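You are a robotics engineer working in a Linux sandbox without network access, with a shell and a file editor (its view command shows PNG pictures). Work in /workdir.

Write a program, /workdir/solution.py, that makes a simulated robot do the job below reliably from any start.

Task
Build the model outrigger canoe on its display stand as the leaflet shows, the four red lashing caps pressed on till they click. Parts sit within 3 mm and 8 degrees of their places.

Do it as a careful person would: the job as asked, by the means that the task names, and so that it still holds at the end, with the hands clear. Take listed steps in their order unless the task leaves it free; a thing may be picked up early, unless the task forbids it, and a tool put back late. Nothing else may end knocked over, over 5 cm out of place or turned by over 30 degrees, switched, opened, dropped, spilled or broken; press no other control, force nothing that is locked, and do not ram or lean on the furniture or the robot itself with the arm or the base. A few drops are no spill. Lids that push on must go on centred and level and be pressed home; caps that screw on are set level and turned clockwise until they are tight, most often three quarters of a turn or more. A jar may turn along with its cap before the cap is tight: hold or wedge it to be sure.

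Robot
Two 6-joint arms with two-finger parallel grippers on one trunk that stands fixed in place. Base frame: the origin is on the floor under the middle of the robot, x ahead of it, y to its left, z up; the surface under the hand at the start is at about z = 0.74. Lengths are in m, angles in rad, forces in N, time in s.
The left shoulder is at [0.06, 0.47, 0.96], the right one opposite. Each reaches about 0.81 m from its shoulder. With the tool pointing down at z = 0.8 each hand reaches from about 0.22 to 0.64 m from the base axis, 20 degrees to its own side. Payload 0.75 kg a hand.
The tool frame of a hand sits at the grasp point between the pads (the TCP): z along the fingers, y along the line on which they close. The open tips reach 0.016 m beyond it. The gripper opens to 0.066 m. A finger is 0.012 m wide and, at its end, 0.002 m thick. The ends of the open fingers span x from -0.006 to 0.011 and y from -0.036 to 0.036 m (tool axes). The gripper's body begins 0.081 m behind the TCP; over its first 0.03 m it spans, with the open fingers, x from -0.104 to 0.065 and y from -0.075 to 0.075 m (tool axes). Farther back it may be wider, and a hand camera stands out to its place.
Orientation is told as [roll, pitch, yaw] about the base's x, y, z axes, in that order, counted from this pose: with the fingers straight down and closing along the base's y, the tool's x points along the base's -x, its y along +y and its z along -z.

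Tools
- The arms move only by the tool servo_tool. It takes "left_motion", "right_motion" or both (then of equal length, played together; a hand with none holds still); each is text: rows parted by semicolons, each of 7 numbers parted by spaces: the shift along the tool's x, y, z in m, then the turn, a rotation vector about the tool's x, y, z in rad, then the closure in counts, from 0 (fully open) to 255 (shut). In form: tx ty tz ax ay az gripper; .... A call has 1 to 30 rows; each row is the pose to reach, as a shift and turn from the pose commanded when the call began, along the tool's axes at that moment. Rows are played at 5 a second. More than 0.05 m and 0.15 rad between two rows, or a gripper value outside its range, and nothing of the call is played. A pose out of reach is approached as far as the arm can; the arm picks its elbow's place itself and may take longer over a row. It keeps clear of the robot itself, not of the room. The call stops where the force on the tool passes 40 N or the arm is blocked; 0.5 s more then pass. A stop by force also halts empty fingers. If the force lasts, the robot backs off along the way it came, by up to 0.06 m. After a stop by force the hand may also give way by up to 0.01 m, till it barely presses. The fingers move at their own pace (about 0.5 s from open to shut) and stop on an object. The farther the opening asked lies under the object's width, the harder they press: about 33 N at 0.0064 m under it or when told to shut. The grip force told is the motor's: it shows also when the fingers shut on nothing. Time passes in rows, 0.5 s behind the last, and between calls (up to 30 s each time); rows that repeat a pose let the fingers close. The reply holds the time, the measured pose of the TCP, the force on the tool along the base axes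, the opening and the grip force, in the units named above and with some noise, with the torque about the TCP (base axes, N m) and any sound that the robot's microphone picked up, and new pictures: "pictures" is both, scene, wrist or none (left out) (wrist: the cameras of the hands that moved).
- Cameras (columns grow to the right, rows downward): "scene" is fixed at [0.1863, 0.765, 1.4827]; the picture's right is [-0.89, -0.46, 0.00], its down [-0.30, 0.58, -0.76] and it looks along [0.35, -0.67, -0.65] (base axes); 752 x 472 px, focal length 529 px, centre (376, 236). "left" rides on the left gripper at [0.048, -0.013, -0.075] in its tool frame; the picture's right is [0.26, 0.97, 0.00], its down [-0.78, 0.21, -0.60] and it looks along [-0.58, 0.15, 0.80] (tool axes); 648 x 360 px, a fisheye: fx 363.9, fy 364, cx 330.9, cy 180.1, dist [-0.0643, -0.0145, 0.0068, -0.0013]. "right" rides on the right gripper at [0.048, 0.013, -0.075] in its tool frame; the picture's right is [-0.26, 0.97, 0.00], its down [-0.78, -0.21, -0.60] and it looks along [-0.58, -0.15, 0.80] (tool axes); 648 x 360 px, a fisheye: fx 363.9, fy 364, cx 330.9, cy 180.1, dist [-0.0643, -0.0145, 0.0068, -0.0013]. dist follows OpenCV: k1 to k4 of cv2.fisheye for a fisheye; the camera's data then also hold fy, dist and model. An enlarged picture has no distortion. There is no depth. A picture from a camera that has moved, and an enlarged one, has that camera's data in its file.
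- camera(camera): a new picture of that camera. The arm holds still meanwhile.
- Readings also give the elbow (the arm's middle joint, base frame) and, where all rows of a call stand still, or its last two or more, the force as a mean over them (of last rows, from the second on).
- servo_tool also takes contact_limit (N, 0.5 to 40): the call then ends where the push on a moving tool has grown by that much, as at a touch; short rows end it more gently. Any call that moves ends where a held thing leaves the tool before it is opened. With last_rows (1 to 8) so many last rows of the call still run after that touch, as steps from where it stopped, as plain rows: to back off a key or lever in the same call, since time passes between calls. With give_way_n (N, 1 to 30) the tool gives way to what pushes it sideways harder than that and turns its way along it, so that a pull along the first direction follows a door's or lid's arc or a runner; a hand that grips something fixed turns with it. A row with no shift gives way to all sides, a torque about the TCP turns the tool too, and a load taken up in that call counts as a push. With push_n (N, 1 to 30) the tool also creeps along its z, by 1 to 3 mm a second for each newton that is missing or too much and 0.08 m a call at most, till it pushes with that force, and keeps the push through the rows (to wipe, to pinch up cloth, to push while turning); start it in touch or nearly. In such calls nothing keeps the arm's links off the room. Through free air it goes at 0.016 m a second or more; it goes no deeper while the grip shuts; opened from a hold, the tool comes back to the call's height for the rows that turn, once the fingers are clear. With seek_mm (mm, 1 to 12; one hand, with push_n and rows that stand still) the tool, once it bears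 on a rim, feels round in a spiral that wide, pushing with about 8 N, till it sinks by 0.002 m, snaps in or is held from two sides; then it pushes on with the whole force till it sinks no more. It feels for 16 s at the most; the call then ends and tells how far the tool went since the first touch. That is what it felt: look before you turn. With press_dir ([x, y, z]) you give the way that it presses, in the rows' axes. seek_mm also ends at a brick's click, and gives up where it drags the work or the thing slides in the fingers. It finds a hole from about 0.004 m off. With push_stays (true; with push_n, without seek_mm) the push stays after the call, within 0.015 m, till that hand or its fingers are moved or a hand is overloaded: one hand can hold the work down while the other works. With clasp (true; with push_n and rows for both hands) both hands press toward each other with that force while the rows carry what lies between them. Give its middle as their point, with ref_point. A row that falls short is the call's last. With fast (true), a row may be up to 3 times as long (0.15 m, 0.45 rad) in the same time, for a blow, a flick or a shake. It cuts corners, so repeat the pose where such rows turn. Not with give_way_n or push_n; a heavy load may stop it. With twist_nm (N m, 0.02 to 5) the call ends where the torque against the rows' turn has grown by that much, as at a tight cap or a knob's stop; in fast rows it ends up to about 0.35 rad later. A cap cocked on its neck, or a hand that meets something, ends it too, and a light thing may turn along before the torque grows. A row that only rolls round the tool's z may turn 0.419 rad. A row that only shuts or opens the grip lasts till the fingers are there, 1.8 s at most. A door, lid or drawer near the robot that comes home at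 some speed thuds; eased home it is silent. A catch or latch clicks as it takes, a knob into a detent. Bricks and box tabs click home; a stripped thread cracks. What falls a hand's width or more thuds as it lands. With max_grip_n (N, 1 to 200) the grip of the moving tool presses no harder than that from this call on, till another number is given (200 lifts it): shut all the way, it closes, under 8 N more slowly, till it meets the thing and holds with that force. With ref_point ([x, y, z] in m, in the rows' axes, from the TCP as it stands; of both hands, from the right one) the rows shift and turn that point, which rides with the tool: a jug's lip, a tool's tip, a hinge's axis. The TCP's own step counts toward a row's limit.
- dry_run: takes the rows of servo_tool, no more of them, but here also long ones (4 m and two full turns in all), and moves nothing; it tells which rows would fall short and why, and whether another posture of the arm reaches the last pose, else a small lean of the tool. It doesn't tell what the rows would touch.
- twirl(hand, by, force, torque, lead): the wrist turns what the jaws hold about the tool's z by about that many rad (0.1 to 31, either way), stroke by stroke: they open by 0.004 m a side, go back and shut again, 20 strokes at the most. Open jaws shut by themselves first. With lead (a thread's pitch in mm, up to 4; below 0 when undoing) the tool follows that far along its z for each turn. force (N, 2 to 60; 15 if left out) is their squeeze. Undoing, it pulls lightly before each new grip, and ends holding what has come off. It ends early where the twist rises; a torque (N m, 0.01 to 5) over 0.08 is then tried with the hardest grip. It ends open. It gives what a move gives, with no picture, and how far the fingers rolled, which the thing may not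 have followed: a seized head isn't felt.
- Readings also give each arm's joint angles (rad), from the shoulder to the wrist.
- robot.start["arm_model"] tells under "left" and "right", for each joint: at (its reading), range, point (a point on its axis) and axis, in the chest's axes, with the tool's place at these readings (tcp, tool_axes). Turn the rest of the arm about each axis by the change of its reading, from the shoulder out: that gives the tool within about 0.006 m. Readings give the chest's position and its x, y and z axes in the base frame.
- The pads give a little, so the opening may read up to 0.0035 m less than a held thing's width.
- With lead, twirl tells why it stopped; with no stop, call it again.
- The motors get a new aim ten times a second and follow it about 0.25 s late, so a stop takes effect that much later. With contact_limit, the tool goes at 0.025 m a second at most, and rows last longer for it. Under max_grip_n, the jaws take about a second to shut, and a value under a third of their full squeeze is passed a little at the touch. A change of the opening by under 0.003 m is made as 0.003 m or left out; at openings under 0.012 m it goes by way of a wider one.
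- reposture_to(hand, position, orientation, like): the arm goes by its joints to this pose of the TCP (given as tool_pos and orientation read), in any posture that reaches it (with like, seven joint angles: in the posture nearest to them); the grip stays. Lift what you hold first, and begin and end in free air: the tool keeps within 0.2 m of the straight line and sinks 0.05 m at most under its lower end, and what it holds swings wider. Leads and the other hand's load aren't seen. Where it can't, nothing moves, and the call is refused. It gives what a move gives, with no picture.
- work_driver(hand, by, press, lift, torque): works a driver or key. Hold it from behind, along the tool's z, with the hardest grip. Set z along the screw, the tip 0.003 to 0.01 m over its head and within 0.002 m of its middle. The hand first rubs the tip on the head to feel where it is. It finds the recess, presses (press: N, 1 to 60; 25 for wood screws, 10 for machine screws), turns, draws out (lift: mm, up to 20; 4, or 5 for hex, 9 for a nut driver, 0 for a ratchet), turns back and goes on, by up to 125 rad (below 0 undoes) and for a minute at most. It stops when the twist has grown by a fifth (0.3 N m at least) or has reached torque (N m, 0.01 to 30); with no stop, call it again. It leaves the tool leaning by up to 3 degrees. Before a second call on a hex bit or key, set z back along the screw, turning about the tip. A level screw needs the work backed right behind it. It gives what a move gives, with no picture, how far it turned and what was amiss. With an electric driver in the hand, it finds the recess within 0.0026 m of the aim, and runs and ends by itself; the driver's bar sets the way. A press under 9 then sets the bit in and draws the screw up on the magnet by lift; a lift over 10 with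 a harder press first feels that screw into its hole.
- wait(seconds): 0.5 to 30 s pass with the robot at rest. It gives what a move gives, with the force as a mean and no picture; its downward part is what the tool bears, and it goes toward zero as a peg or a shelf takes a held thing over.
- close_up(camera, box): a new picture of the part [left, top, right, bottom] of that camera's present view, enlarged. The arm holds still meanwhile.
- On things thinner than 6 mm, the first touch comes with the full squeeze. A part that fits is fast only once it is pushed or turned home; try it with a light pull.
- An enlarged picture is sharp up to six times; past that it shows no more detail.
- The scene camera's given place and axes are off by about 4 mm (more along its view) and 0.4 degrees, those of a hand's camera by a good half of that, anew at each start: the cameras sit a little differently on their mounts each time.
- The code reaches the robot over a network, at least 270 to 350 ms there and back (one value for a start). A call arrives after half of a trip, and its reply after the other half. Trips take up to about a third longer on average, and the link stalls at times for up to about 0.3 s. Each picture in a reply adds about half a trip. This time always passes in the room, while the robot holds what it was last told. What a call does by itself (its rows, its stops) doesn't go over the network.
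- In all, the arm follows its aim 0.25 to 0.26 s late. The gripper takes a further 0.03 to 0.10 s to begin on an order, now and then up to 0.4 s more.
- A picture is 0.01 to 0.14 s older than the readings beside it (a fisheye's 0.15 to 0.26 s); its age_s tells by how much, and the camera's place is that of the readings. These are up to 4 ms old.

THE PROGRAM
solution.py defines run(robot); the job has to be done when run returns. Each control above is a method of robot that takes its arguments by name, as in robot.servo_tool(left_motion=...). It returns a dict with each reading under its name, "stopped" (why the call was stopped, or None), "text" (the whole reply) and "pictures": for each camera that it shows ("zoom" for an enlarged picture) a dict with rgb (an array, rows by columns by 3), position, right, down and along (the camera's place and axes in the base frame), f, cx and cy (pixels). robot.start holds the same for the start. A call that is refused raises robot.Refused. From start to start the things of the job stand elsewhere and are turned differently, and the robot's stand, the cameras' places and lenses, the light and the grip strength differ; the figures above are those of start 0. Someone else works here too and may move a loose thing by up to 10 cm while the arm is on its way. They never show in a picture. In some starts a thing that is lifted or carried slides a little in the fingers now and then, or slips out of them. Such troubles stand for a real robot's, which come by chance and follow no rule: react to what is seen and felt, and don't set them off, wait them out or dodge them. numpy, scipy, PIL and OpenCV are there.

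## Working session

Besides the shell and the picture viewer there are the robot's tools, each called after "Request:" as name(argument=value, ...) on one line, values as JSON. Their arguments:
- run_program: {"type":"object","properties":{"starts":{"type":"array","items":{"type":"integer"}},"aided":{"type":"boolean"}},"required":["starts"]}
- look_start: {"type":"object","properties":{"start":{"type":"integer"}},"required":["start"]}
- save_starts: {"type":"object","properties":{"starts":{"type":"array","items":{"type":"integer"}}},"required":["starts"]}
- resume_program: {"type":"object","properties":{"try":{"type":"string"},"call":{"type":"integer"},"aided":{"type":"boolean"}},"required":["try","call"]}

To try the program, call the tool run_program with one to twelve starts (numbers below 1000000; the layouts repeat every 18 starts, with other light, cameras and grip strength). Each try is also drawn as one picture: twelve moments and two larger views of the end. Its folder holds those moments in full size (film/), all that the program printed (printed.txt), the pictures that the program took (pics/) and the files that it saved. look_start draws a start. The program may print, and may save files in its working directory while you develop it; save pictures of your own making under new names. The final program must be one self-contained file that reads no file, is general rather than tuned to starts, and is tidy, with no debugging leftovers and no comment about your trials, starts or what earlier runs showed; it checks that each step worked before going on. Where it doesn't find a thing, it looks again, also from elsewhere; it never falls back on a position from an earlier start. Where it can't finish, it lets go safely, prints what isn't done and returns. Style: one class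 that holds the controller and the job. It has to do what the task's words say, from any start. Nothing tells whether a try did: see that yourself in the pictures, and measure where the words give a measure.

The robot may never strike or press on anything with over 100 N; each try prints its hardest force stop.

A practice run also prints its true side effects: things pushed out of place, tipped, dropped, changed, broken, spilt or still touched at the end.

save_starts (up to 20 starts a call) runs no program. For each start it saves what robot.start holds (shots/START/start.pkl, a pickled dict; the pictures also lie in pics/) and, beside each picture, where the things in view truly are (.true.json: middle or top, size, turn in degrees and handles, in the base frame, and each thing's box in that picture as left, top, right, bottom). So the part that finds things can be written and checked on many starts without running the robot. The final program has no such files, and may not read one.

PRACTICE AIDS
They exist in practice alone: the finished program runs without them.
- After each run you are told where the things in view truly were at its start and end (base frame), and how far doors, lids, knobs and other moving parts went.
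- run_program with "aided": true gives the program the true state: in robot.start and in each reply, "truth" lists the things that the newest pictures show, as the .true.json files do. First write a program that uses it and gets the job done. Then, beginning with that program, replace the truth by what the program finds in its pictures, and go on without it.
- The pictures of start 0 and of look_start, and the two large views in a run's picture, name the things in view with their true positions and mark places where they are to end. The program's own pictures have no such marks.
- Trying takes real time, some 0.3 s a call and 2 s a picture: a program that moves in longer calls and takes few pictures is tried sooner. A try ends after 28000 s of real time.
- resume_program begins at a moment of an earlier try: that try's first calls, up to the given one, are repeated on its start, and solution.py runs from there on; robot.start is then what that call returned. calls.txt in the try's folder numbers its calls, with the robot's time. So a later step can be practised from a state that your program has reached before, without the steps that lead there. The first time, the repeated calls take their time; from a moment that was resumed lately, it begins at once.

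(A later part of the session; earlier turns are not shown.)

```bash
cd /workdir; cat src/hands.py
```

```text
from core import *

REST = np.array([0.24, 0.42, 1.07])


class Hands(Core):
    def note(self, *words):
        pass

    # -------------------------------------------------------------- looking

    def look(self, camera, things, points=None, margin=0.012):
        """Photographs the points, or else the things, and fits the things to the picture."""
        if points is None:
            points = np.concatenate([apply(self.pose(thing), thing.form.corners) for thing in things])
        return self.match(self.photograph(camera, points, margin), things)

    def viewpoint(self, hand, points, distances, busy=(), across=(), unlike=(), without=()):
        """A pose from which the hand's camera sees the points, apart from the busy points and not along the ways across."""
        arm, centre, now = self.arms[hand], np.mean(points, 0), self.joints(hand)
        ahead, options = apply(arm.camera.T, unit(np.array([0, -0.25, 1]))) - arm.camera.T[:3, 3], []
        for yaw, pitch, roll, distance in self.random.uniform([-2.4, -1.0, -0.6, distances[0]], [2.4, 0.9, 0.6, distances[1]], (500, 4)):
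            R = rotation(Z * (yaw - 0.5 * SIDE[hand])) @ rotation(Y * pitch) @ rotation(X * roll) @ DOWN
            eye = centre - R @ ahead * distance
            options.append((frame(R, eye - R @ arm.camera.T[:3, 3]), eye))
        here = self.pose(arm.camera)
        if unit(apply(inverse(here), centre)) @ unit([0, -0.2, 1]) > 0.9 and distances[0] * 0.8 < norm(here[:3, 3] - centre) < distances[1] * 1.1:
            options.append((self.tool(hand), here[:3, 3]))
        rated = []
        for T, eye in options:
            q, ray = self.solve(hand, T), unit(centre - eye)
            if leeway(q) > 0.1 and q[2] > STRETCHED + 0.05 and T[0, 3] > 0.16 and ray[2] < -0.25:
                cost = norm(centre - eye) / distances[1] + 0.1 * norm(q - now) + sum(2 * (ray @ way) ** 2 for way in across) + sum(3 * max(0, ray @ way + 0.2) ** 2 for way in unlike)
                rated.append((cost + max(0, 0.3 - leeway(q)), T, q, eye))
        bodies = [(form, W) for thing, form, W, _ in self.bodies(arm.camera)
                  if not any(thing is t for t in without) and not (thing == "finger" and norm(W[:3, 3] - self.tool(hand)[:3, 3]) < 0.04)]
        solid, best = self.obstacles(hand), (np.inf, None)
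        for cost, T, q, eye in sorted(rated, key=lambda option: option[0]):
            if cost >= best[0]:
                break
            if self.clearance(hand, q, solid, self.opening(hand), self.load(hand)) > 0.025 and (
                    not len(busy) or self.clearance(hand, q, busy, WIDEST) > 0.028):
                shown = unhidden(points - eye, np.arange(len(points)), [(form, shifted(W, -eye), -1 * MM) for form, W in bodies])
                best = min(best, (cost + 3 * (1 - len(shown) / len(points)), T), key=lambda option: option[0])
        return best[1]

    def travel(self, hand, T, opening=None, insist=True):
        """Goes to T around all that is in the way, setting the fingers to the opening meanwhile; the other hand may have to yield."""
        goal = self.solve(hand, T)
        if leeway(goal) < -0.04:
            raise Setback("out of the %s hand's reach" % hand)
        try:
            path = self.route(hand, goal, max(opening or 0, self.opening(hand)), not insist)
        except Setback:
            if not insist:
                raise
            self.retire(OTHER[hand], False)
            return self.travel(hand, T, opening, False)
        if opening is not None:
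            self.arms[hand].closure = int(np.interp(opening, *CLOSURES))
        self.play(hand, path, 0.25)

    def peer(self, hand, points, distances, opening=WIDEST, **demands):
        """Takes the hand to a viewpoint, if there is one."""
        T = self.viewpoint(hand, points, distances, **demands)
        if T is not None:
            self.travel(hand, T, None if self.arms[hand].load else opening)
        return T is not None

    def retire(self, hand, insist=True):
        """Takes the hand out of the way, turned so that what it holds has room."""
        load, points = self.load(hand), self.cloud()
        poses = [frame(rotation(Z * yaw) @ DOWN, REST * [1, SIDE[hand], 1]) for yaw in (0, np.pi / 2, -np.pi / 2)]
        T = max(poses, key=lambda T: min(0.025, self.clearance(hand, self.solve(hand, T), points, WIDEST, load))) if load else poses[0]
        if norm((self.tool(hand) - T)[:3, 3]) > 0.04:
            self.travel(hand, T, None if load else WIDEST, insist)

    # -------------------------------------------------------------- choosing grasps

    def goal(self, step):
        """Where a step's part belongs, given where the parts that hold it are."""
        frames = [self.pose(host.thing) @ inverse(host.T) @ step.T for host in step.hosts]
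        points = np.array([apply(W, point) for W, point in zip(frames, step.points)])
        R = frames[0][:3, :3]
        if len(points) == 2:
            R = swing(R @ unit(step.points[1] - step.points[0]), unit(points[1] - points[0])) @ R
        return frame(R, points.mean(0) - R @ step.points.mean(0))

    def awkwardness(self, hand, T, width, lift=0.04):
        """A cost for the hand to stand at each T, go up by lift and back off, minding only its joints and the table."""
        q = self.solve(hand, T)
        room = leeway(q)
        free = (room > 0.03) & (tip_height(T, spread_for(width)) > TABLE) & (headroom(T, BODY[hand].corners) > 7 * MM)
        near = T[free]
        free[free] = np.minimum(*[leeway(self.solve(hand, shifted(near, way))) for way in (Z * lift, near[..., :3, 2] * -0.045)]) > 0
        lean = np.arccos(np.clip(-T[..., 2, 2], -1, 1))
        return np.where(free, 3 * np.maximum(0, 0.3 - room) + 4 * np.maximum(0, STRETCHED + 0.1 - q[..., 2]) + 0.5 * lean**2, np.inf)

    def tightness(self, hand, T, width, points):
        """A cost for how near the points the hand comes at T and on its way in."""
        gap = self.clearance(hand, self.solve(hand, T), points, spread_for(width), furniture=False)
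        if gap < 2.5 * MM or self.clearance(hand, self.solve(hand, T @ frame(p=Z * -0.045)), points, spread_for(width), furniture=False) < 4 * MM:
            return np.inf
        return max(0, 1 - gap / (8 * MM))

    def stances(self, name, W, hand, points, lift=0.04, askew=0):
        """For each grasp of a part at W, the least cost, and the turn of the part that has it."""
        spec = KINDS[name]
        points = points[norm(points - apply(W, spec.form.centre), axis=1) < spec.form.radius + 0.33]
        tools, widths = skewed(W @ spec.tools, spec.widths, askew)
        tools = raised(tools, widths)
        rough = self.awkwardness(hand, tools, widths, lift) + np.where(widths > WIDEST - 6 * MM, np.inf, 0)
        costs, turns = np.full(len(tools), np.inf), np.zeros(len(tools), int)
        for i, width in enumerate(widths[:, 0]):
            for j in np.argsort(rough[i]):
                if rough[i, j] >= costs[i] - 0.1:
                    break
                costs[i], turns[i] = min((costs[i], turns[i]), (rough[i, j] + self.tightness(hand, tools[i, j], width, points), j))
        return costs, turns

    def free_hands(self, thing=None):
        return [hand for hand, arm in self.arms.items() if arm.load is None or arm.load is thing]

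    def access(self, thing, without=()):
        """The cost of taking up a part, and how far askew the fingers have to come for it."""
        points = self.cloud([thing, *without])
        for askew in (0,) if thing.kind not in ("seat", "boom", "prow") or thing.parent else (0, 0.35, -0.35, 0.7, -0.7, 0.95, -0.95):
            cost = min(self.stances(thing.kind, self.pose(thing), hand, points, askew=askew)[0].min() for hand in self.free_hands(thing)) + 3 * abs(askew)
            if np.isfinite(cost):
                return cost, askew
        return np.inf, 0

    @staticmethod
    def leverage(step):
        """For each grasp, a cost for being beside the part's weight and far from its joints."""
        spec = KINDS[step.kind]
        return np.array([norm((g.point - spec.weight_at)[:2]) / 0.06 + norm(g.point - step.points.mean(0)) / 0.15 for g in spec.grasps])

    def blindness(self, step, hand):
        """For each grasp, a cost for the part's being right before the lens of the hand's camera."""
        spec = KINDS[step.kind]
        gaps = cKDTree(spec.form.skin).query([apply(grasp.T, self.arms[hand].camera.T[:3, 3]) for grasp in spec.grasps])[0]
        return 3 * np.clip(2 - gaps / 0.023, 0, 1)

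    def free_spots(self, thing, points, keep_out=np.zeros((0, 3))):
        """Poses in which the part could be put down on the table, with a cost for each."""
        spec, (near, far, right, left) = KINDS[thing.kind], self.table
        low = cKDTree(np.concatenate([points[::3], keep_out[::3]])[:, :2])
        upright = spec.rests[0][2, 2] > 0.999
        poses = np.array([placed(x, y, TABLE / MM, yaw) @ rest for rest in spec.rests[:2] + spec.rests[:1]
                          for x, y, yaw in self.random.uniform([near / MM, right / MM, 0], [far / MM, left / MM, 7], (700, 3))])
        outline = thinned(spec.form.skin, 40) @ poses[:, :2, :3].transpose(0, 2, 1) + poses[:, None, :2, 3]
        room = np.minimum(low.query(outline, distance_upper_bound=0.06)[0].min(1), 0.06)
        inside = ((outline > [near + 0.025, right]) & (outline < [far, left])).all((1, 2))
        costs = (0.06 - room) / 0.04 + (poses[:, 2, 2] < 0.999) * 1.5 * upright
        return poses[inside & (room > 0.018)], costs[inside & (room > 0.018)]

    def pair_gap(self, spec, hand, mine, theirs):
        """The gap between the two grippers when they hold one part, the grasps given by their flat indices."""
        key = (mine, theirs)[::SIDE[hand]]
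        if key not in spec.gaps:
            (A, a), (B, b) = [(spec.tools.reshape(-1, 4, 4)[i], spread_for(spec.widths[i // len(spec.turns), 0])) for i in key]
            spec.gaps[key] = -1 if A[:3, 2] @ B[:3, 2] > 0.55 or norm(apply(A, PAD) - apply(B, PAD)) < 0.018 else min(
                gripper_gap("left", apply(inverse(A) @ B, gripper_points("right", b, 5)), a),
                gripper_gap("right", apply(inverse(B) @ A, gripper_points("left", a, 5)), b))
        return spec.gaps[key]

    def plan(self, thing, finish, changes=2):
        """The cheapest way to end up holding a part, given the cost of finishing with each hand and grasp.

        Gives the cost and the first hold: hand, grasp, turn of the part, and the change of grasp that follows, if any.
        """
        spec, points, held = KINDS[thing.kind], self.cloud([thing]), getattr(thing.parent, "hand", None)
        count, askew, hands = len(spec.grasps), 0 if held else self.access(thing)[1], self.free_hands(thing)
        if held:
            start = {held: (np.where(np.arange(count) == self.nearest_grasp(thing)[0], 0, np.inf), np.zeros(count, int))}
        else:
            start = {hand: self.stances(thing.kind, self.pose(thing), hand, points, askew=askew) for hand in hands}
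        values = {hand: finish[hand] if hand in hands else np.full(count, np.inf) for hand in HANDS}
        nexts, stops = {hand: [None] * count for hand in hands}, None
        for depth in range(changes + 1):
            cost, hand, i = min((cost, hand, i) for hand in start for i, cost in enumerate(start[hand][0] + values[hand]))
            if cost < 3 * (depth + 1) or depth == changes or all(np.isinf(costs).all() for costs in values.values()):
                return cost, Record(hand=hand, grasp=spec.grasps[i], turn=spec.turns[start[hand][1][i]], change=nexts[hand][i], askew=askew)
            stops = stops or self.stops(thing, points)
            better = {hand: values[hand].copy() for hand in HANDS}
            for hand, change in itertools.product(hands, (self.relay, self.handover)):
                for i, cost, how in change(spec, hand, stops, values, points):
                    if cost < better[hand][i]:
                        better[hand][i], nexts[hand][i] = cost, how
            values = better

    def stops(self, thing, points):
        """Poses on the table and in the air in which a part could change its grasp, with each hand's cost of each grasp there."""
        spec = KINDS[thing.kind]
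        spots, costs = self.free_spots(thing, points)
        some = np.argsort(costs + 4 * np.abs(spots[:, 1, 3]) + self.random.uniform(0, 1.5, len(costs)))[:40 if len(spec.turns) > 2 else 160]
        air = np.array([frame(R, centre - R @ spec.weight_at) for R, centre in zip(
            Rotation.random(250, self.random).as_matrix(), self.random.uniform([0.27, -0.07, 0.93], [0.4, 0.07, 1.04], (250, 3)))])
        solid = cKDTree(points)
        air = air[[len(spec.turns) <= 2 and solid.query(apply(W, thinned(spec.form.skin, 40)))[0].min() > 0.05
                   and apply(W, spec.form.corners)[:, 2].min() > TABLE + 0.05 for W in air]]
        table = {hand: self.awkwardness(hand, raised(spots[some, None, None] @ spec.tools, spec.widths), spec.widths) for hand in HANDS}
        aloft = {hand: 0.3 * self.awkwardness(hand, air[:, None, None] @ spec.tools, spec.widths, 0) for hand in HANDS}
        return Record(spots=spots[some], spot_costs=costs[some], table=table, air=air, aloft=aloft)

    def relay(self, spec, hand, stops, values, points):
        """For each of the hand's grasps, the best place to put the part down and take it anew."""
        def checked(hand, costs, spot):
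            """The least of the costs (by grasp and turn) at a spot that has room for the hand."""
            for flat in np.argsort(costs, axis=None)[:6]:
                i, j = divmod(flat, costs.shape[1])
                if np.isfinite(costs[i, j]):
                    width = spec.grasps[i].width
                    cost = costs[i, j] + self.tightness(hand, raised(stops.spots[spot] @ spec.tools[i, j], width), width, points[::2])
                    if np.isfinite(cost):
                        return cost, j
            return np.inf, 0

        onward = stops.spot_costs + [min(checked(other, stops.table[other][spot] + values[other][:, None], spot)[0] for other in HANDS)
                                     for spot in range(len(stops.spots))]
        totals = stops.table[hand] + onward[:, None, None] + 2
        for i in range(len(spec.grasps)):
            for spot in np.argsort(totals[:, i].min(1))[:4]:
                cost, j = checked(hand, np.where(np.arange(len(spec.grasps))[:, None] == i, totals[spot], np.inf), spot)
                if np.isfinite(cost):
                    yield i, cost, Record(T=stops.spots[spot] @ spec.turns[j], taker=None)
                    break

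    def handover(self, spec, hand, stops, values, points):
        """For each of the hand's grasps, the best pose and grasp in which the other hand takes the part over."""
        other, turns = OTHER[hand], len(spec.turns)
        if not len(stops.air):
            return
        takes = (stops.aloft[other] + values[other][:, None]).reshape(len(stops.air), -1)
< truncated lines 236-313 >
...7, 0.5], 4 * abs(askew)), [0.015, 0.025, 0.015 + 0.04 * grasp.spins], self.pads(hand))

    def pads(self, hand):
        """The frame between the pads: they close along its y, and its z is the held part's as nearly as can be."""
        x, _, z = self.arms[hand].load.T[:3, 2]
        return self.tool(hand) @ frame(rotation(Y * math.atan2(x, z)), PAD)

    def forget(self, thing, fallen=False):
        thing.lingers = not hasattr(thing.parent, "hand")
        self.attach(thing, None)
        thing.found, thing.fallen, thing.seen_at = False, thing.fallen or fallen, self.middle(thing)

    def lose(self, thing, why, fallen=False):
        """Gives up a thing's pose, unless it is in a hand, and with it the step."""
        if not hasattr(thing.parent, "hand"):
            self.forget(thing, fallen)
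        raise Setback(why)

    def sighted(self, camera, thing, point=None):
        """Makes sure of a thing's pose, or of its part around a point between the fingers."""
        things = [thing, *(self.fingers(camera.parent) if point is not None else [])]
        points = None if point is None else [point, *[apply(self.pose(finger), PAD) for finger in things[1:]]]
        scores = self.look(camera, things, points, 0.02 if point is None else min(0.045, 0.012 + thing.form.radius))
        self.note("  sighted", thing.kind, scores)
        if scores[0] < (FAIR if point is None else POOR) and not self.regain(thing, [camera]).any():
            self.lose(thing, "the %s is not where it was" % thing.kind)

    def slack(self, thing):
        """How a thing may have shifted, in the fingers, in its joints or where it stands: a frame, and mm and rad along its axes."""
        if hasattr(thing.parent, "hand"):
            spins = thing.parent.grasp.spins
            return self.pads(thing.parent.hand), np.array([6 - 4 * spins, 0.5, 6]), np.array([0.02, 0.4 - 0.2 * spins, 0.02 + 0.2 * spins])
        if thing.parent:
            return self.pose(thing), np.array([2, 2, 4]), np.array([0.05, 0.05, 0.1])
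        return frame(p=self.middle(thing)), np.array([5, 5, 2]), np.array([0.04, 0.04, 0.15])

    def regain(self, thing, cameras):
        """Searches pictures of a whole thing for it near its last pose; gives their scores, or zeros if they don't show it."""
        W, (about, shift, turn) = self.pose(thing), self.slack(thing)
        views = [self.expose(self.photograph(camera, apply(W, thing.form.corners), 0.03), self.things) for camera in cameras]
        steps = self.random.normal(size=(1500, 6)) * np.r_[shift * MM, turn]
        poses = np.array([about @ twist(step) for step in steps]) @ inverse(about) @ W
        best = best_poses(views, thing.form, poses, 0.3 * shift + 0.6, 0.15 * turn + 0.01, apply(inverse(W), about[:3, 3]), 8, about[:3, :3])[0][0]
        before, results = self.remember(), []
        for T, handicap in ((W, 0), (best, 0.03)):
            thing.T = inverse(self.pose(thing.parent)) @ T
            self.loosen(thing, 0.2 * shift + 0.4, 0.1 * turn + 0.01, about)
            scores = np.nan_to_num([self.match(view, [thing])[0] for view in views], nan=POOR)
            results.append((scores.mean() - handicap, scores, self.remember()))
            self.restore(before)
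        _, scores, memory = max(results, key=lambda result: result[0])
        shown = scores.max() > (FAIR if scores.min() >= POOR else GOOD + 0.06)
        self.restore(memory if shown else before)
        self.note("  REGAIN", thing.kind, *[result[1].round(2) for result in results], (untwist(inverse(about) @ self.pose(thing) @ inverse(W) @ about) * 1e3).round(1))
        return scores * shown

    def open_and_leave(self, hand):
        arm = self.arms[hand]
        arm.load = None
        self.grip(hand, spread_for(arm.grasp.width))
        self.slide(hand, self.tool(hand) @ frame(p=-Z * 0.045), 0.1)

    def release(self, hand, parent):
        self.attach(self.arms[hand].load, parent)
        self.open_and_leave(hand)

    def carry(self, hand, W):
        """Takes the held part to the pose W."""
        T = W @ inverse(self.arms[hand].load.T)
        self.make_room(hand, [T, shifted(T, Z * 0.04), shifted(T, Z * -0.03)], self.load(hand))
        self.travel(hand, T)

    def grounded(self, hand, T):
        """The tool's pose T, moved up or down till the held part or the fingertips just reach the table."""
        arm = self.arms[hand]
        lowest = (T @ arm.load.T)[..., 2, :] @ np.c_[arm.load.form.corners, np.ones(len(arm.load.form.corners))].T
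        return shifted(T, (TABLE - np.minimum(lowest.min(-1), tip_height(T, spread_for(arm.grasp.width)) - 1.5 * MM))[..., None] * Z)

    def put_down(self, hand, W):
        thing = self.arms[hand].load
        self.carry(hand, shifted(W, Z * 0.025))
        self.loosen_grip(hand)
        self.sighted(self.arms[hand].camera, thing)
        T = self.grounded(hand, np.array([W @ inverse(thing.T), self.tool(hand)]))
        fits = np.isfinite(self.awkwardness(hand, T, self.arms[hand].grasp.width)) & [angle(*T) < 0.25, True]
        if not fits.any():
            raise Setback("the %s has turned in the fingers" % thing.kind)
        for height in (0.006, -0.001):
            self.slide(hand, shifted(T[fits.argmax()], Z * height), 0.04, learn=height > 0)
        self.release(hand, None)
        self.lay(thing, 2, 0.05)
        thing.fallen = True
        self.sighted(self.arms[hand].camera, thing)

    def loosen_grip(self, hand):
        """Allows for the held part's having crept in the fingers, which keep it midway between them."""
        arm, pads = self.arms[hand], self.pads(hand)
        thing, spec, (i, j) = arm.load, KINDS[arm.load.kind], self.nearest_grasp(arm.load)
        self.loosen(thing, [1, 0.3, 1], [0.01, 0.035, 0.01 + 0.015 * arm.grasp.spins], pads)
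        aside = apply(thing.T @ spec.turns[j], spec.grasps[i].point)[1]
        self.assume(thing, shifted(self.pose(thing), -aside * pads[:3, 1]), [999, 0.4, 999], 99, arm, pads)

    def set_aside(self, hand, keep_out=np.zeros((0, 3))):
        """Puts the held part down on a free spot of the table; if the hand can't lean as far as that takes, the part is left to tip over."""
        thing, points, width = self.arms[hand].load, self.cloud(), self.arms[hand].grasp.width
        spots, costs = self.free_spots(thing, points, keep_out)
        costs, level = costs + 3 * norm(spots[:, :2, 3] - [0.4, 0.25 * SIDE[hand]], axis=1), spots @ inverse(thing.T)
        upright = unit(np.cross(level[:, :3, 2], -Z)) * np.arccos(np.clip(-level[:, 2, 2:3], -1, 1))
        for share in (0, 0.15, 0.3, 0.6, 1):
            tools = level.copy()
            tools[:, :3, :3] = Rotation.from_rotvec(share * upright).as_matrix() @ level[:, :3, :3]
            tools = self.grounded(hand, tools)
            totals = costs + self.awkwardness(hand, tools, width) + 150 * np.maximum(0, (tools - level)[:, 2, 3] - 5 * MM)
            for i in np.argsort(totals)[:60]:
                if np.isfinite(totals[i] + self.tightness(hand, tools[i], width, points)):
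                    return self.put_down(hand, tools[i] @ thing.T)
        raise Setback("no place to put the %s down" % thing.kind)

    def ground(self, points, without=None):
        """The height of the table, the stand's board or a rack under these points."""
        height = TABLE + 0 * points[..., 0]
        for thing in self.things:
            if thing.kind in TOPS and thing.found and thing is not without:
                over = (np.abs(apply(inverse(self.pose(thing)), points)[..., :2]) < TOPS[thing.kind][:2]).all(-1)
                height = np.where(over, TABLE + TOPS[thing.kind][2], height)
        return height

    def resting(self, thing):
        """The pose at rest on the ground that is nearest to a thing's own."""
        spec, W = KINDS[thing.kind], self.pose(thing)
        rest = max((rest @ turn for rest in spec.rests for turn in spec.turns), key=lambda rest: rest[2, :3] @ W[2, :3])
        yaw = heading(frame(swing(W[:3, :3] @ rest[2, :3], Z) @ W[:3, :3] @ rest[:3, :3].T))
        weight = apply(W, spec.weight_at)
        return frame(rotation(Z * yaw), [*weight[:2], self.ground(weight, thing)]) @ rest

    def lay(self, thing, shift, turn, about=None):
        """Takes it that a thing has come to rest on the table, near its present pose."""
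        self.put(thing, None, self.resting(thing))
        self.loosen(thing, [shift, shift, 0.2], [0.002, 0.002, turn], about)

    def fetch(self, thing, finish, most=3):
        """Gets hold of a part, changing the grasp up to so many times; gives the hand."""
        for changes in np.minimum((3, 2, 2, 1, 1, 0), most):
            if not hasattr(thing.parent, "hand"):
                self.uncover(thing)
            cost, hold = self.plan(thing, finish, changes)
            self.note("plan %.2f" % cost, hold.hand, hold.grasp.point * 1e3, hold.grasp.T[:3, 2], hold.change and ("handover" if hold.change.taker else "relay"))
            if np.isinf(cost) and hasattr(thing.parent, "hand") and most:
                self.set_aside(thing.parent.hand)
                continue
            if np.isinf(cost):
                break
            if hasattr(thing.parent, "hand"):
                self.rename(thing, KINDS[thing.kind].turns[self.nearest_grasp(thing)[1]])
            else:
                self.rename(thing, hold.turn)
                self.pick(thing, hold.hand, hold.grasp, hold.askew)
                self.slide(hold.hand, shifted(self.tool(hold.hand), Z * 0.035))
            if not hold.change:
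                return hold.hand
            if hold.change.taker:
                self.carry(hold.hand, hold.change.T)
                self.rename(thing, hold.change.turn)
                self.loosen_grip(hold.hand)
                self.pick(thing, OTHER[hold.hand], hold.change.taker)
                self.slide(hold.hand, self.tool(hold.hand) @ frame(p=-Z * 0.03), 0.1)
                self.retire(hold.hand)
            else:
                self.put_down(hold.hand, hold.change.T)
        raise Setback("no way to take the %s to its place" % thing.kind)

    def poke_poses(self, hand, point, points, way=0 * X):
        """Poses in which the shut fingertips rest on a point from above and can be drawn this way; the best first, each with its cost."""
        turns = self.random.uniform([-np.pi, -0.8, -0.5], [np.pi, 0.8, 0.5], (800, 3)) * np.c_[np.ones(800), self.random.random((800, 2)) ** 0.7]
        tools = np.array([frame(rotation(Z * yaw) @ rotation([roll, lean, 0]) @ DOWN, point) for yaw, lean, roll in turns])
        tools = np.array([T @ frame(p=np.array([-3.5 + np.clip(T[2, 0] * 15, -3, 3), 0, -16]) * MM) for T in tools])
        costs = np.maximum(self.awkwardness(hand, tools, 0), self.awkwardness(hand, shifted(tools, way), 0))
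        for i in np.argsort(costs)[:np.isfinite(costs).sum()]:
            if all(self.clearance(hand, self.solve(hand, shifted(tools[i], Z * 0.012 + share * way)), points, 0) > 8 * MM for share in (0, 1)):
                yield costs[i], tools[i]

    def rake(self, thing):
        """Presses on a flat part that can't be grasped where it lies, and draws it to where it can."""
        W, points, options = self.pose(thing), self.cloud([thing]), []
        skin, solid = apply(W, thing.form.skin), cKDTree(points[points[:, 2] < TABLE + 0.03, :2])
        spot = skin[np.argmin(norm((skin - apply(W, KINDS[thing.kind].weight_at))[:, :2], axis=1) - 3 * skin[:, 2])]
        for way in [rotation(Z * np.pi * i / 6) @ X * far for i in range(12) for far in (0.035, 0.07)] * int(spot[2] < TABLE + 0.025):
            gaps = [solid.query((skin[::3] + share * way)[:, :2])[0].min() for share in np.linspace(0, 1, 6)]
            if min(gaps) > min(gaps[0] - MM, 0.008) and skin[:, 0].min() + way[0] > self.table[0] + 0.02:
                thing.T = shifted(W, way)
                access, thing.T = self.access(thing)[0], W
                options += [(cost + access + 2 * max(0, 1 - gaps[-1] / 0.03), hand, T, way) for hand in self.free_hands() if np.isfinite(access)
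                            for cost, T in itertools.islice(self.poke_poses(hand, spot, points, way), 1)]
        if not options:
            raise Setback("no way to take the %s" % thing.kind)
        _, hand, T, way = min(options, key=lambda option: option[0])
        self.note("rake", thing.kind, hand, way, T[:3, 2])
        self.make_room(hand, [T, shifted(T, way), shifted(T, Z * 0.04)])
        self.travel(hand, shifted(T, Z * 0.02), 0)
        self.sighted(self.arms[hand].camera, thing)
        T = self.pose(thing) @ inverse(W) @ T
        for offset in (Z * 0.006, Z * -0.007, way - Z * 0.007, way + Z * 0.04):
            self.slide(hand, shifted(T, offset), 0.04, learn=offset[2] > 0)
        thing.T = shifted(thing.T, way / 2)
        self.lose(thing, "the %s has been drawn nearer" % thing.kind, fallen=True)

    def uncover(self, thing):
        """Puts aside the loose parts that keep the hands from a thing."""
        while np.isinf(self.access(thing)[0]):
            loose = sorted((other for other in self.loose() if other is not thing and not other.blocked),
                           key=lambda other: norm(self.middle(other) - self.middle(thing)) - other.form.radius)[:5]
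            for count in (1, 2, 3):
                cost, group = min([(self.access(thing, group)[0] + sum(other.form.radius for other in group) / 0.06, group)
                                   for group in itertools.combinations(loose, count)], key=lambda option: option[0], default=(np.inf, ()))
                if np.isfinite(cost):
                    break
            else:
                if thing.parent:
                    raise Setback("no way to take the %s off" % thing.kind)
                self.rake(thing)
            thing.blocked, middle = True, self.middle(thing)
            try:
                self.park(min(group, key=lambda other: self.access(other)[0]), middle + circle(0, 0, 0, 70) * MM)
            finally:
                thing.blocked = False

    def loose(self):
        return [thing for thing in self.things if thing.found and thing.parent is None and KINDS[thing.kind].grasps and thing.kind != "stand"]

    def park(self, thing, keep_out):
        """Moves a part to a free spot of the table."""
        self.note("park", thing.kind)
        spec = KINDS[thing.kind]
        spots, costs = self.free_spots(thing, self.cloud([thing]), keep_out)
        tools = raised(spots[np.argsort(costs)[:80], None, None] @ spec.tools, spec.widths)
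        finish = {hand: np.sort(self.awkwardness(hand, tools, spec.widths).min(2), 0)[:3].sum(0) / 3 for hand in HANDS}
        self.set_aside(self.fetch(thing, finish), keep_out)

    def finishing(self, step, thing):
        points = self.cloud([thing])
        return {hand: 1.5 * self.stances(step.kind, self.goal(step), hand, points, step.depth + 0.02)[0] + self.leverage(step)
                + self.blindness(step, hand) for hand in HANDS}
```

```bash
cd /workdir; sed -n 234,316p src/hands.py; cat src/seek.py
```

```text
            return
        takes = (stops.aloft[other] + values[other][:, None]).reshape(len(stops.air), -1)
        takers = [j for j in np.argsort(takes.min(0))[:70] if np.isfinite(takes[:, j].min())]
        for i in range(len(spec.grasps) if takers else 0):
            totals, best = stops.aloft[hand][:, i, :1] + takes[:, takers] + 2, (np.inf, None)
            for k in np.argsort(totals.min(0)):
                stop = totals[:, k].argmin()
                if totals[stop, k] >= best[0]:
                    break
                gap = self.pair_gap(spec, hand, i * turns, takers[k])
                cost = totals[stop, k] + 2 * max(0, 1 - gap / (16 * MM))
                if gap > 7 * MM and cost < best[0]:
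                    best = cost, Record(T=stops.air[stop], taker=spec.grasps[takers[k] // turns], turn=spec.turns[takers[k] % turns])
            yield i, *best

    def nearest_grasp(self, thing):
        """The indices of the grasp and turn that come closest to how a part is held."""
        spec = KINDS[thing.kind]
        off = thing.T @ spec.tools
        misses = norm(off[..., :3, :3] @ PAD + off[..., :3, 3] - PAD, axis=-1) / 0.02 + norm(off[..., :3, :3] - np.eye(3), axis=(-2, -1))
        return np.unravel_index(misses.argmin(), misses.shape)

    # -------------------------------------------------------------- taking and letting go

    def rename(self, thing, turn):
        """Gives a symmetric part the frame that is turned by turn."""
        A = adjoint(inverse(turn))
        thing.T = thing.T @ turn
        self.covariance[thing.at] = A @ self.covariance[thing.at]
        self.covariance[:, thing.at] = self.covariance[:, thing.at] @ A.T

    def settle(self, hand, T, point, within, tries=4, speed=0.05):
        """Goes to T and corrects till the point (in the tool's frame) is within these mm along the base axes."""
        for _ in range(tries):
            miss = apply(self.tool(hand), point) - apply(T, point)
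            if norm(miss / (np.array(within) * MM)) < 1 and angle(self.tool(hand), T) < 0.012:
                return
            self.slide(hand, T, speed)

    def make_room(self, hand, poses, load=None):
        """Sends the other hand to its rest if it is in the way of these poses."""
        other = OTHER[hand]
        points = self.arm_cloud(other, self.joints(other), self.opening(other), self.load(other))
        if any(self.clearance(hand, self.solve(hand, T), points, WIDEST, load, furniture=False) < 0.028 for T in poses):
            self.retire(other)

    def pick(self, thing, hand, grasp, askew=0):
        arm, opening = self.arms[hand], spread_for(skewed(grasp.T, grasp.width, askew)[1])

        def stance(back):
            return raised(*skewed(self.pose(thing) @ grasp.T, grasp.width, askew)) @ frame(p=-Z * back)

        giver = getattr(thing.parent, "hand", None)
        if not giver:
            self.make_room(hand, [stance(0), stance(0.045), shifted(stance(0), Z * 0.05)], (thing.form, inverse(grasp.T)))
        wide = self.clearance(hand, self.solve(hand, stance(0.045)), self.obstacles(hand), WIDEST) > 8 * MM
        self.travel(hand, stance(0.045), WIDEST if wide else opening)
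        self.loosen(thing, [1.5, 1.5, 0.2], [0.003, 0.003, 0.02])
        if not giver:
            self.sighted(arm.camera, thing)
        elif not self.regain(thing, [arm.camera, self.arms[giver].camera]).any():
            raise Setback("the %s can't be made out in the hand" % thing.kind)
        arm.closure, arm.grasp = int(np.interp(opening, *CLOSURES)), grasp
        self.slide(hand, stance(0.02))
        self.sighted(arm.camera, thing, apply(self.pose(thing), grasp.point))
        self.slide(hand, stance(0))
        self.settle(hand, stance(0), PAD, [1.6, 1.6, 1.6], 3)
        self.grip(hand, 0)
        self.note("grip", thing.kind, hand, round(self.opening(hand) / MM, 1), round(grasp.width / MM, 1))
        if not -5 * MM < self.opening(hand) - grasp.width < 2.5 * MM or self.opening(hand) < 0.8 * MM:
            self.open_and_leave(hand)
            self.lose(thing, "the fingers did not close on the %s" % thing.kind)
        self.attach(thing, arm)
        arm.load, arm.held_at = thing, self.opening(hand)
        if giver:
            self.open_and_leave(giver)
        point, closing, axis = apply(thing.T, grasp.point), thing.T[:3, :3] @ grasp.T[:3, 1], thing.T[:3, 2]
        R = swing(unit(Y - axis * axis[1]) if grasp.spins else closing, Y)
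        thing.T = frame(R, point * [1, 0, 1] - R @ point) @ thing.T
        self.loosen(thing, np.add([0.7, 0.7, 0.5], 4 * abs(askew)), [0.015, 0.025, 0.015 + 0.04 * grasp.spins], self.pads(hand))

    def pads(self, hand):
        """The frame between the pads: they close along its y, and its z is the held part's as nearly as can be."""
from hands import *

LOOKOUTS = ((0.31, 0.07, -0.15), (0.44, 0.2, -0.5), (0.48, 0.46, -0.15), (0.3, 0.36, -0.15))
# How far the table's brightness and colour may differ between one camera's pictures.
DRIFT = np.array([0.3, 0.08, 0.08])


class Seek(Hands):
    # -------------------------------------------------------------- finding things

    def overview(self, camera, points=None):
        """A wide picture around the points, or of what lies ahead of a hand's fingers; it also tells the table's colour."""
        ahead = apply(self.pose(camera), unit(np.array([0, -0.25, 1])))
        view = self.expose(self.photograph(camera, ahead, 0.57) if points is None else self.photograph(camera, points, 0.09))
        pixels = np.argwhere(view.free[::8, ::8])[:, ::-1] * 8
        spots = self.rays_to(view, pixels, TABLE)[:, :2]
        x, y = pixels[((spots > self.area[0] + [0.02, 0.1]) & (spots < self.area[1] - 0.08)).all(1)].T
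        if len(x) > 100 or not camera.colours:
            camera.colours.append(np.median(view.image[y, x] if len(x) else view.image[view.free], 0))
            camera.table = np.median(camera.colours, 0)
            view.table = camera.table + np.clip(camera.colours[-1] - camera.table, -DRIFT, DRIFT)
        return view

    def find_edge(self):
        """Finds the table's front edge: the farthest long line across the scene camera's picture."""
        xs, slopes, ys = np.arange(0.15, 0.43, 0.002), np.linspace(-0.03, 0.03, 13), np.linspace(-0.5, 0.5, 100)
        lines = np.stack(np.broadcast_arrays(xs[:, None, None] + slopes[:, None] * ys, ys, TABLE), -1)
        view = self.expose(self.photograph(self.scene, lines[[0, -1], 0].reshape(-1, 3)))
        pixels = project(view, lines @ view.back[:3, :3].T + view.back[:3, 3])
        x, y = np.moveaxis(np.clip(pixels + 0.5, 0, view.size - 1).astype(int), -1, 0)
        near = closeness(view, pixels, np.gradient(pixels, axis=2)[..., ::-1] * [-1, 1], 2.5)
        support = ((near * view.free[y, x]).sum(2) / (view.free[y, x].sum(2) + 10)).max(1)
        self.area[0, 0] = xs[support > 0.55].max(initial=self.area[0, 0])
        self.note("edge", self.area[0, 0], [(round(x, 3), round(s, 2)) for x, s in zip(xs.tolist(), support.tolist()) if s > 0.4][-6:])

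    def rays_to(self, view, pixels, heights):
        """Where the rays through these pixels come down to these heights."""
        eye = self.pose(view.camera)
        rays = np.c_[(pixels - view.centre) / view.f, np.ones(len(pixels))] @ eye[:3, :3].T
        return eye[:3, 3] + rays * ((heights - eye[2, 3]) / np.minimum(rays[:, 2], -1e-3))[:, None]

    def on_table(self, view, name, rests, count=6000):
        """The poses in which the view may show a part that lies in one of these ways, and their likeness."""
        form, pixels, points = KINDS[name].form, [], []
        for tone in np.unique(form.tones[form.tones > 0]):
            found = np.argwhere((tone_maps(view)[tone] > 0.8) & view.free)[:, ::-1]
            spots = self.rays_to(view, found, TABLE)[:, :2]
            found, number = found[((spots > self.area[0]) & (spots < self.area[1])).all(1)], int(count * np.mean(form.tones == tone))
            if len(found) > 30:
                pixels += list(self.random.choice(found, number))
                points += list(self.random.choice(form.skin[form.tones == tone], number))
        if len(pixels) < count / 8:
            return []
        turning, count = len(KINDS[name].turns) <= 2 or len(rests) > 1, len(pixels)
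        poses = np.array(rests)[self.random.integers(len(rests), size=count)]
        poses[:, :3] = Rotation.from_rotvec(self.random.uniform(0, 2 * np.pi * turning, (count, 1)) * Z).as_matrix() @ poses[:, :3]
        points = np.einsum("nij,nj->ni", poses[:, :3, :3], points) + poses[:, :3, 3]
        ground = self.ground(self.rays_to(view, np.array(pixels), TABLE + 0.015 + points[:, 2]) - points)
        poses[:, :3, 3] += self.rays_to(view, np.array(pixels), ground + points[:, 2]) - points
        step = 0.22 * form.radius / MM + 2
        poses, _ = best_poses([view], form, poses, [step, step, 0], [0, 0, 0.35 * turning], form.centre)
        return list(zip(*best_poses([view], form, poses, [3, 3, 5], [0.05, 0.05, 0.03], form.centre, 12)))

    def in_rack(self, view, name):
        """The same for a part that stands in its rack."""
        poses = np.array(self.slots(name))
        self.expose(view, [thing for thing in self.things if thing.kind.endswith("rack")])
        return list(zip(*best_poses([view], KINDS[name].form, poses, 2.5, 0.05, 0 * Z))) if len(poses) else []

    def confirm(self, camera, thing, T, racked):
        """Checks in an enlarged picture that the thing is at T (camera frame), and enters it there if so."""
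        view = self.photograph(camera, apply(self.pose(camera) @ T, thing.form.corners))
        before, results = self.remember(), [(0.66 if thing.kind.endswith("rack") else 0.58, self.remember())]
        for settled in (True, False)[:1 + (thing.fallen or thing.kind in ("platform", "prow"))]:
            self.put(thing, camera, T)
            middle = self.middle(thing)
            self.loosen(thing, [1, 1, 7], [0.06, 0.06, 0.03], frame(swing(Z, unit(middle - self.pose(camera)[:3, 3])), middle))
            self.attach(thing, None)
            if settled and racked:
                rack, apart, height, _ = SLOTS[thing.kind]
                slots = [apply(self.pose(self.the(rack)), np.array([x, 0, height]) * MM) for x in (-apart, apart)]
                self.assume(thing, frame(thing.T[:3, :3], min(slots, key=lambda slot: norm(slot - thing.T[:3, 3]))), 1.5, 1, self.the(rack))
            elif settled:
                self.assume(thing, self.resting(thing), [99, 99, 0.4], [0.004, 0.004, 9])
            results.append((np.nan_to_num(self.align(view, [thing])[0]) - 0.03 * (not settled), self.remember()))
            self.restore(before)
        score, memory = max(results, key=lambda result: result[0])
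        self.restore(memory)
        if thing.found and KINDS[thing.kind].grasps and (score < 0.68 or camera is self.scene):
            thing.glimpse = unit(self.middle(thing) - self.pose(camera)[:3, 3])
        self.note("confirm", camera.name, thing.kind, [round(r[0], 2) for r in results[1:]], thing.found and (self.middle(thing) * 1e3).round())
        return thing.found

    def still_there(self, camera, thing):
        return not self.look(camera, [thing])[0] < FAIR or self.regain(thing, [camera]).any()

    def scan(self, view):
        """Forgets the loose things that a view doesn't show at their places, and finds those that are missing."""
        known = [thing for thing in self.things if thing.found and thing.parent is None and inside(view, apply(view.back, self.middle(thing)))]
        self.match(view, known[:5])
        for thing in known:
            if KINDS[thing.kind].grasps and thing.step is None and view.camera is not self.scene:
                beneath = [other for other in known if other is thing or not KINDS[other.kind].grasps]
                like = best_poses([self.expose(view, beneath)], thing.form, self.pose(thing)[None], 1.5, 0.02, thing.form.centre, 1)[1][0]
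                if like[2] > 0.7 and merit(like) < 0.5 and not self.still_there(view.camera, thing):
                    self.forget(thing)
        cells = apply(view.back, CELLS)
        x, y = np.clip(project(view, cells), 0, view.size - 1).astype(int).T
        room = cv2.distanceTransform(self.expose(view).free.astype(np.uint8), cv2.DIST_L2, 3)[y, x] * cells[:, 2] / view.f
        self.searched += (np.clip(room / 0.025, 0, 1) * np.minimum(0.3 / norm(cells, axis=1), 1)) ** 2
        for name in dict.fromkeys(thing.kind for thing in self.things if not thing.found):
            spec, missing = KINDS[name], [thing for thing in self.things if thing.kind == name and not thing.found]
            fallen = any(thing.fallen for thing in missing)
            options = [(T, like, True) for T, like in self.in_rack(view, name)] if name in SLOTS else []
            if fallen or name == "prow" or name not in SLOTS:
                self.expose(view, [thing for thing in self.things if thing.kind in TOPS and (fallen or name in ("prow", "platform"))])
                options += [(T, like, False) for T, like in self.on_table(view, name, spec.rests if fallen or name == "prow" else spec.rests[:1])]
            options, tried, most = [(view.back @ T, like, racked) for T, like, racked in options], [], len(missing) + 2
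            for T, like, racked in sorted(options, key=lambda option: -merit(option[1])):
                middle = apply(T, spec.form.centre)
                if missing and len(tried) < most and merit(like) > 0.57 and like[1] > 0.45 and like[2] > 0.7 - 0.15 * racked and all(
                        norm(np.cross(middle, ray)) > 0.009 + 0.2 * spec.form.radius for ray in tried):
                    tried.append(unit(middle))
                    self.note("  try", name, like)
                    if self.confirm(view.camera, missing[0], T, racked):
                        missing.pop(0)

    def visit(self, points, distances, **demands):
        """Takes the nearer free hand to look at the points; gives its camera if that could be done."""
        nearer = HANDS[int(points[:, 1].mean() < 0)]
        hand = OTHER[nearer] if self.arms[nearer].load else nearer
        with contextlib.suppress(Setback):
            self.retire(OTHER[hand])
            return self.peer(hand, points, distances, **demands) and self.arms[hand].camera

    def all_found(self, wanted):
        """Tells whether these things are found, after a second look from another side at all that has only been glimpsed."""
        for thing in self.things:
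            ray, thing.glimpse = thing.glimpse, None
            if thing.found and ray is not None:
                points = apply(self.pose(thing), thinned(thing.form.skin, 12))
                camera = self.visit(points, np.add((0.17, 0.32), thing.form.radius), across=[ray, 0.5 * Z], without=[thing])
                self.loosen(thing, [1.5, 1.5, 0.5], 0.02)
                if camera and not self.still_there(camera, thing):
                    thing.found = thing.lingers = False
                self.note("recheck", thing.kind, bool(camera), thing.found)
        return all(thing.found for thing in wanted)

    def examine(self, points, wanted, across):
        """Looks for the wanted things around the points: with the scene camera, then with a hand's from across these ways."""
        self.note("examine", (points.mean(0) * 1e3).round(), [thing.kind for thing in wanted if not thing.found])
        self.scan(self.overview(self.scene, points))
        camera = not self.all_found(wanted) and self.visit(points, (0.28, 0.44), across=across)
        if camera:
            self.scan(self.overview(camera))

    def search(self, wanted, near=None, views=20):
        """Looks till the wanted things are found: in their racks, near a point, and where it has looked least."""
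        for thing in wanted:
            if thing.kind in SLOTS and not self.all_found([thing]) and self.slots(thing.kind):
                points = np.concatenate([apply(W, thinned(thing.form.skin, 8)) for W in self.slots(thing.kind)])
                self.examine(points, [thing], [0.6 * Z, 0.7 * self.pose(self.the(SLOTS[thing.kind][0]))[:3, 0]])
        interest = 0.03 + (0 if near is None else np.exp(-0.5 * (norm((CELLS - near)[:, :2], axis=1) / 0.08) ** 2))
        interest, around = interest * (CELLS[:, 0] > self.area[0, 0] + 0.02), norm(CELLS[:, None] - CELLS, axis=2) < 0.07
        for i in range(views):
            if self.all_found(wanted):
                return
            weights = interest * 0.1**self.searched * np.clip(cKDTree(self.cloud()[:, :2]).query(CELLS[:, :2])[0] / 0.02, 0.3, 1)
            patch = np.nonzero(around[np.argmax(around @ weights)])[0]
            self.searched[patch] += 0.4
            self.examine(CELLS[patch[np.argsort(-weights[patch])[:8]]], wanted, [0.6 * rotation(Z * i) @ X, 0.6 * (Z if i % 2 else rotation(Z * i) @ Y)])

    def find_again(self, thing):
        """Looks for a thing that has been moved or has fallen, first around the place where it last was."""
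        self.searched[:] = 0
        self.search([thing], thing.seen_at, 7)
        if not self.all_found([thing]):
            thing.fallen, self.searched[:] = True, 0
            self.search([thing], thing.seen_at)
        if not self.all_found([thing]):
            thing.seen_at = None
            raise Setback("found no %s" % thing.kind)

    def calibrate(self):
        """Learns the errors of each arm from views of the large parts and of its fingers."""
        large = [thing for thing in self.things[:3] if thing.found]
        if not large:
            raise Setback("found no stand")
        points = np.array([self.middle(thing) + Z * 0.03 for thing in large])
        for hand, arm in self.arms.items():
            ray = 0 * X
            for opening in (WIDEST, 0.03, 0.01):
                if self.peer(hand, points, (0.24, 0.33), across=[ray], opening=opening):
                    ray, fingers = unit(points.mean(0) - self.pose(arm.camera)[:3, 3]), self.fingers(arm)
                    self.look(arm.camera, large)
                    self.look(arm.camera, fingers, [apply(self.pose(finger), PAD) for finger in fingers], 0.02)
            self.retire(hand)

    def survey(self):
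        for hand in HANDS:
            self.slide(hand, frame(DOWN, [*self.tool(hand)[:2, 3], 1.08]), 0.15)
        for hand in HANDS:
            self.retire(hand)
        self.find_edge()
        for hand in HANDS:
            for x, y, yaw in LOOKOUTS:
                self.travel(hand, frame(rotation(Z * yaw * SIDE[hand]) @ DOWN, [x, y * SIDE[hand], 1.07]))
                self.scan(self.overview(self.arms[hand].camera))
            self.retire(hand)
        self.search(self.things[:LARGE], views=10)
        self.calibrate()
        wanted = [thing for thing in self.things if thing.kind != "rail"]
        self.search(wanted, views=8)
        for rack in {rack for rack, *_ in SLOTS.values()} - {SLOTS[thing.kind][0] for thing in self.things if thing.found and thing.kind in SLOTS}:
            self.forget(self.the(rack))
        self.search(wanted, views=8)
        spots = self.cloud()[:, :2]
        self.table = min(spots[:, 0].min(), self.area[0, 0] + 0.04), 0.68, spots[:, 1].min(), spots[:, 1].max()
        self.front = max(self.table[0] + 0.06, 0.385)
```

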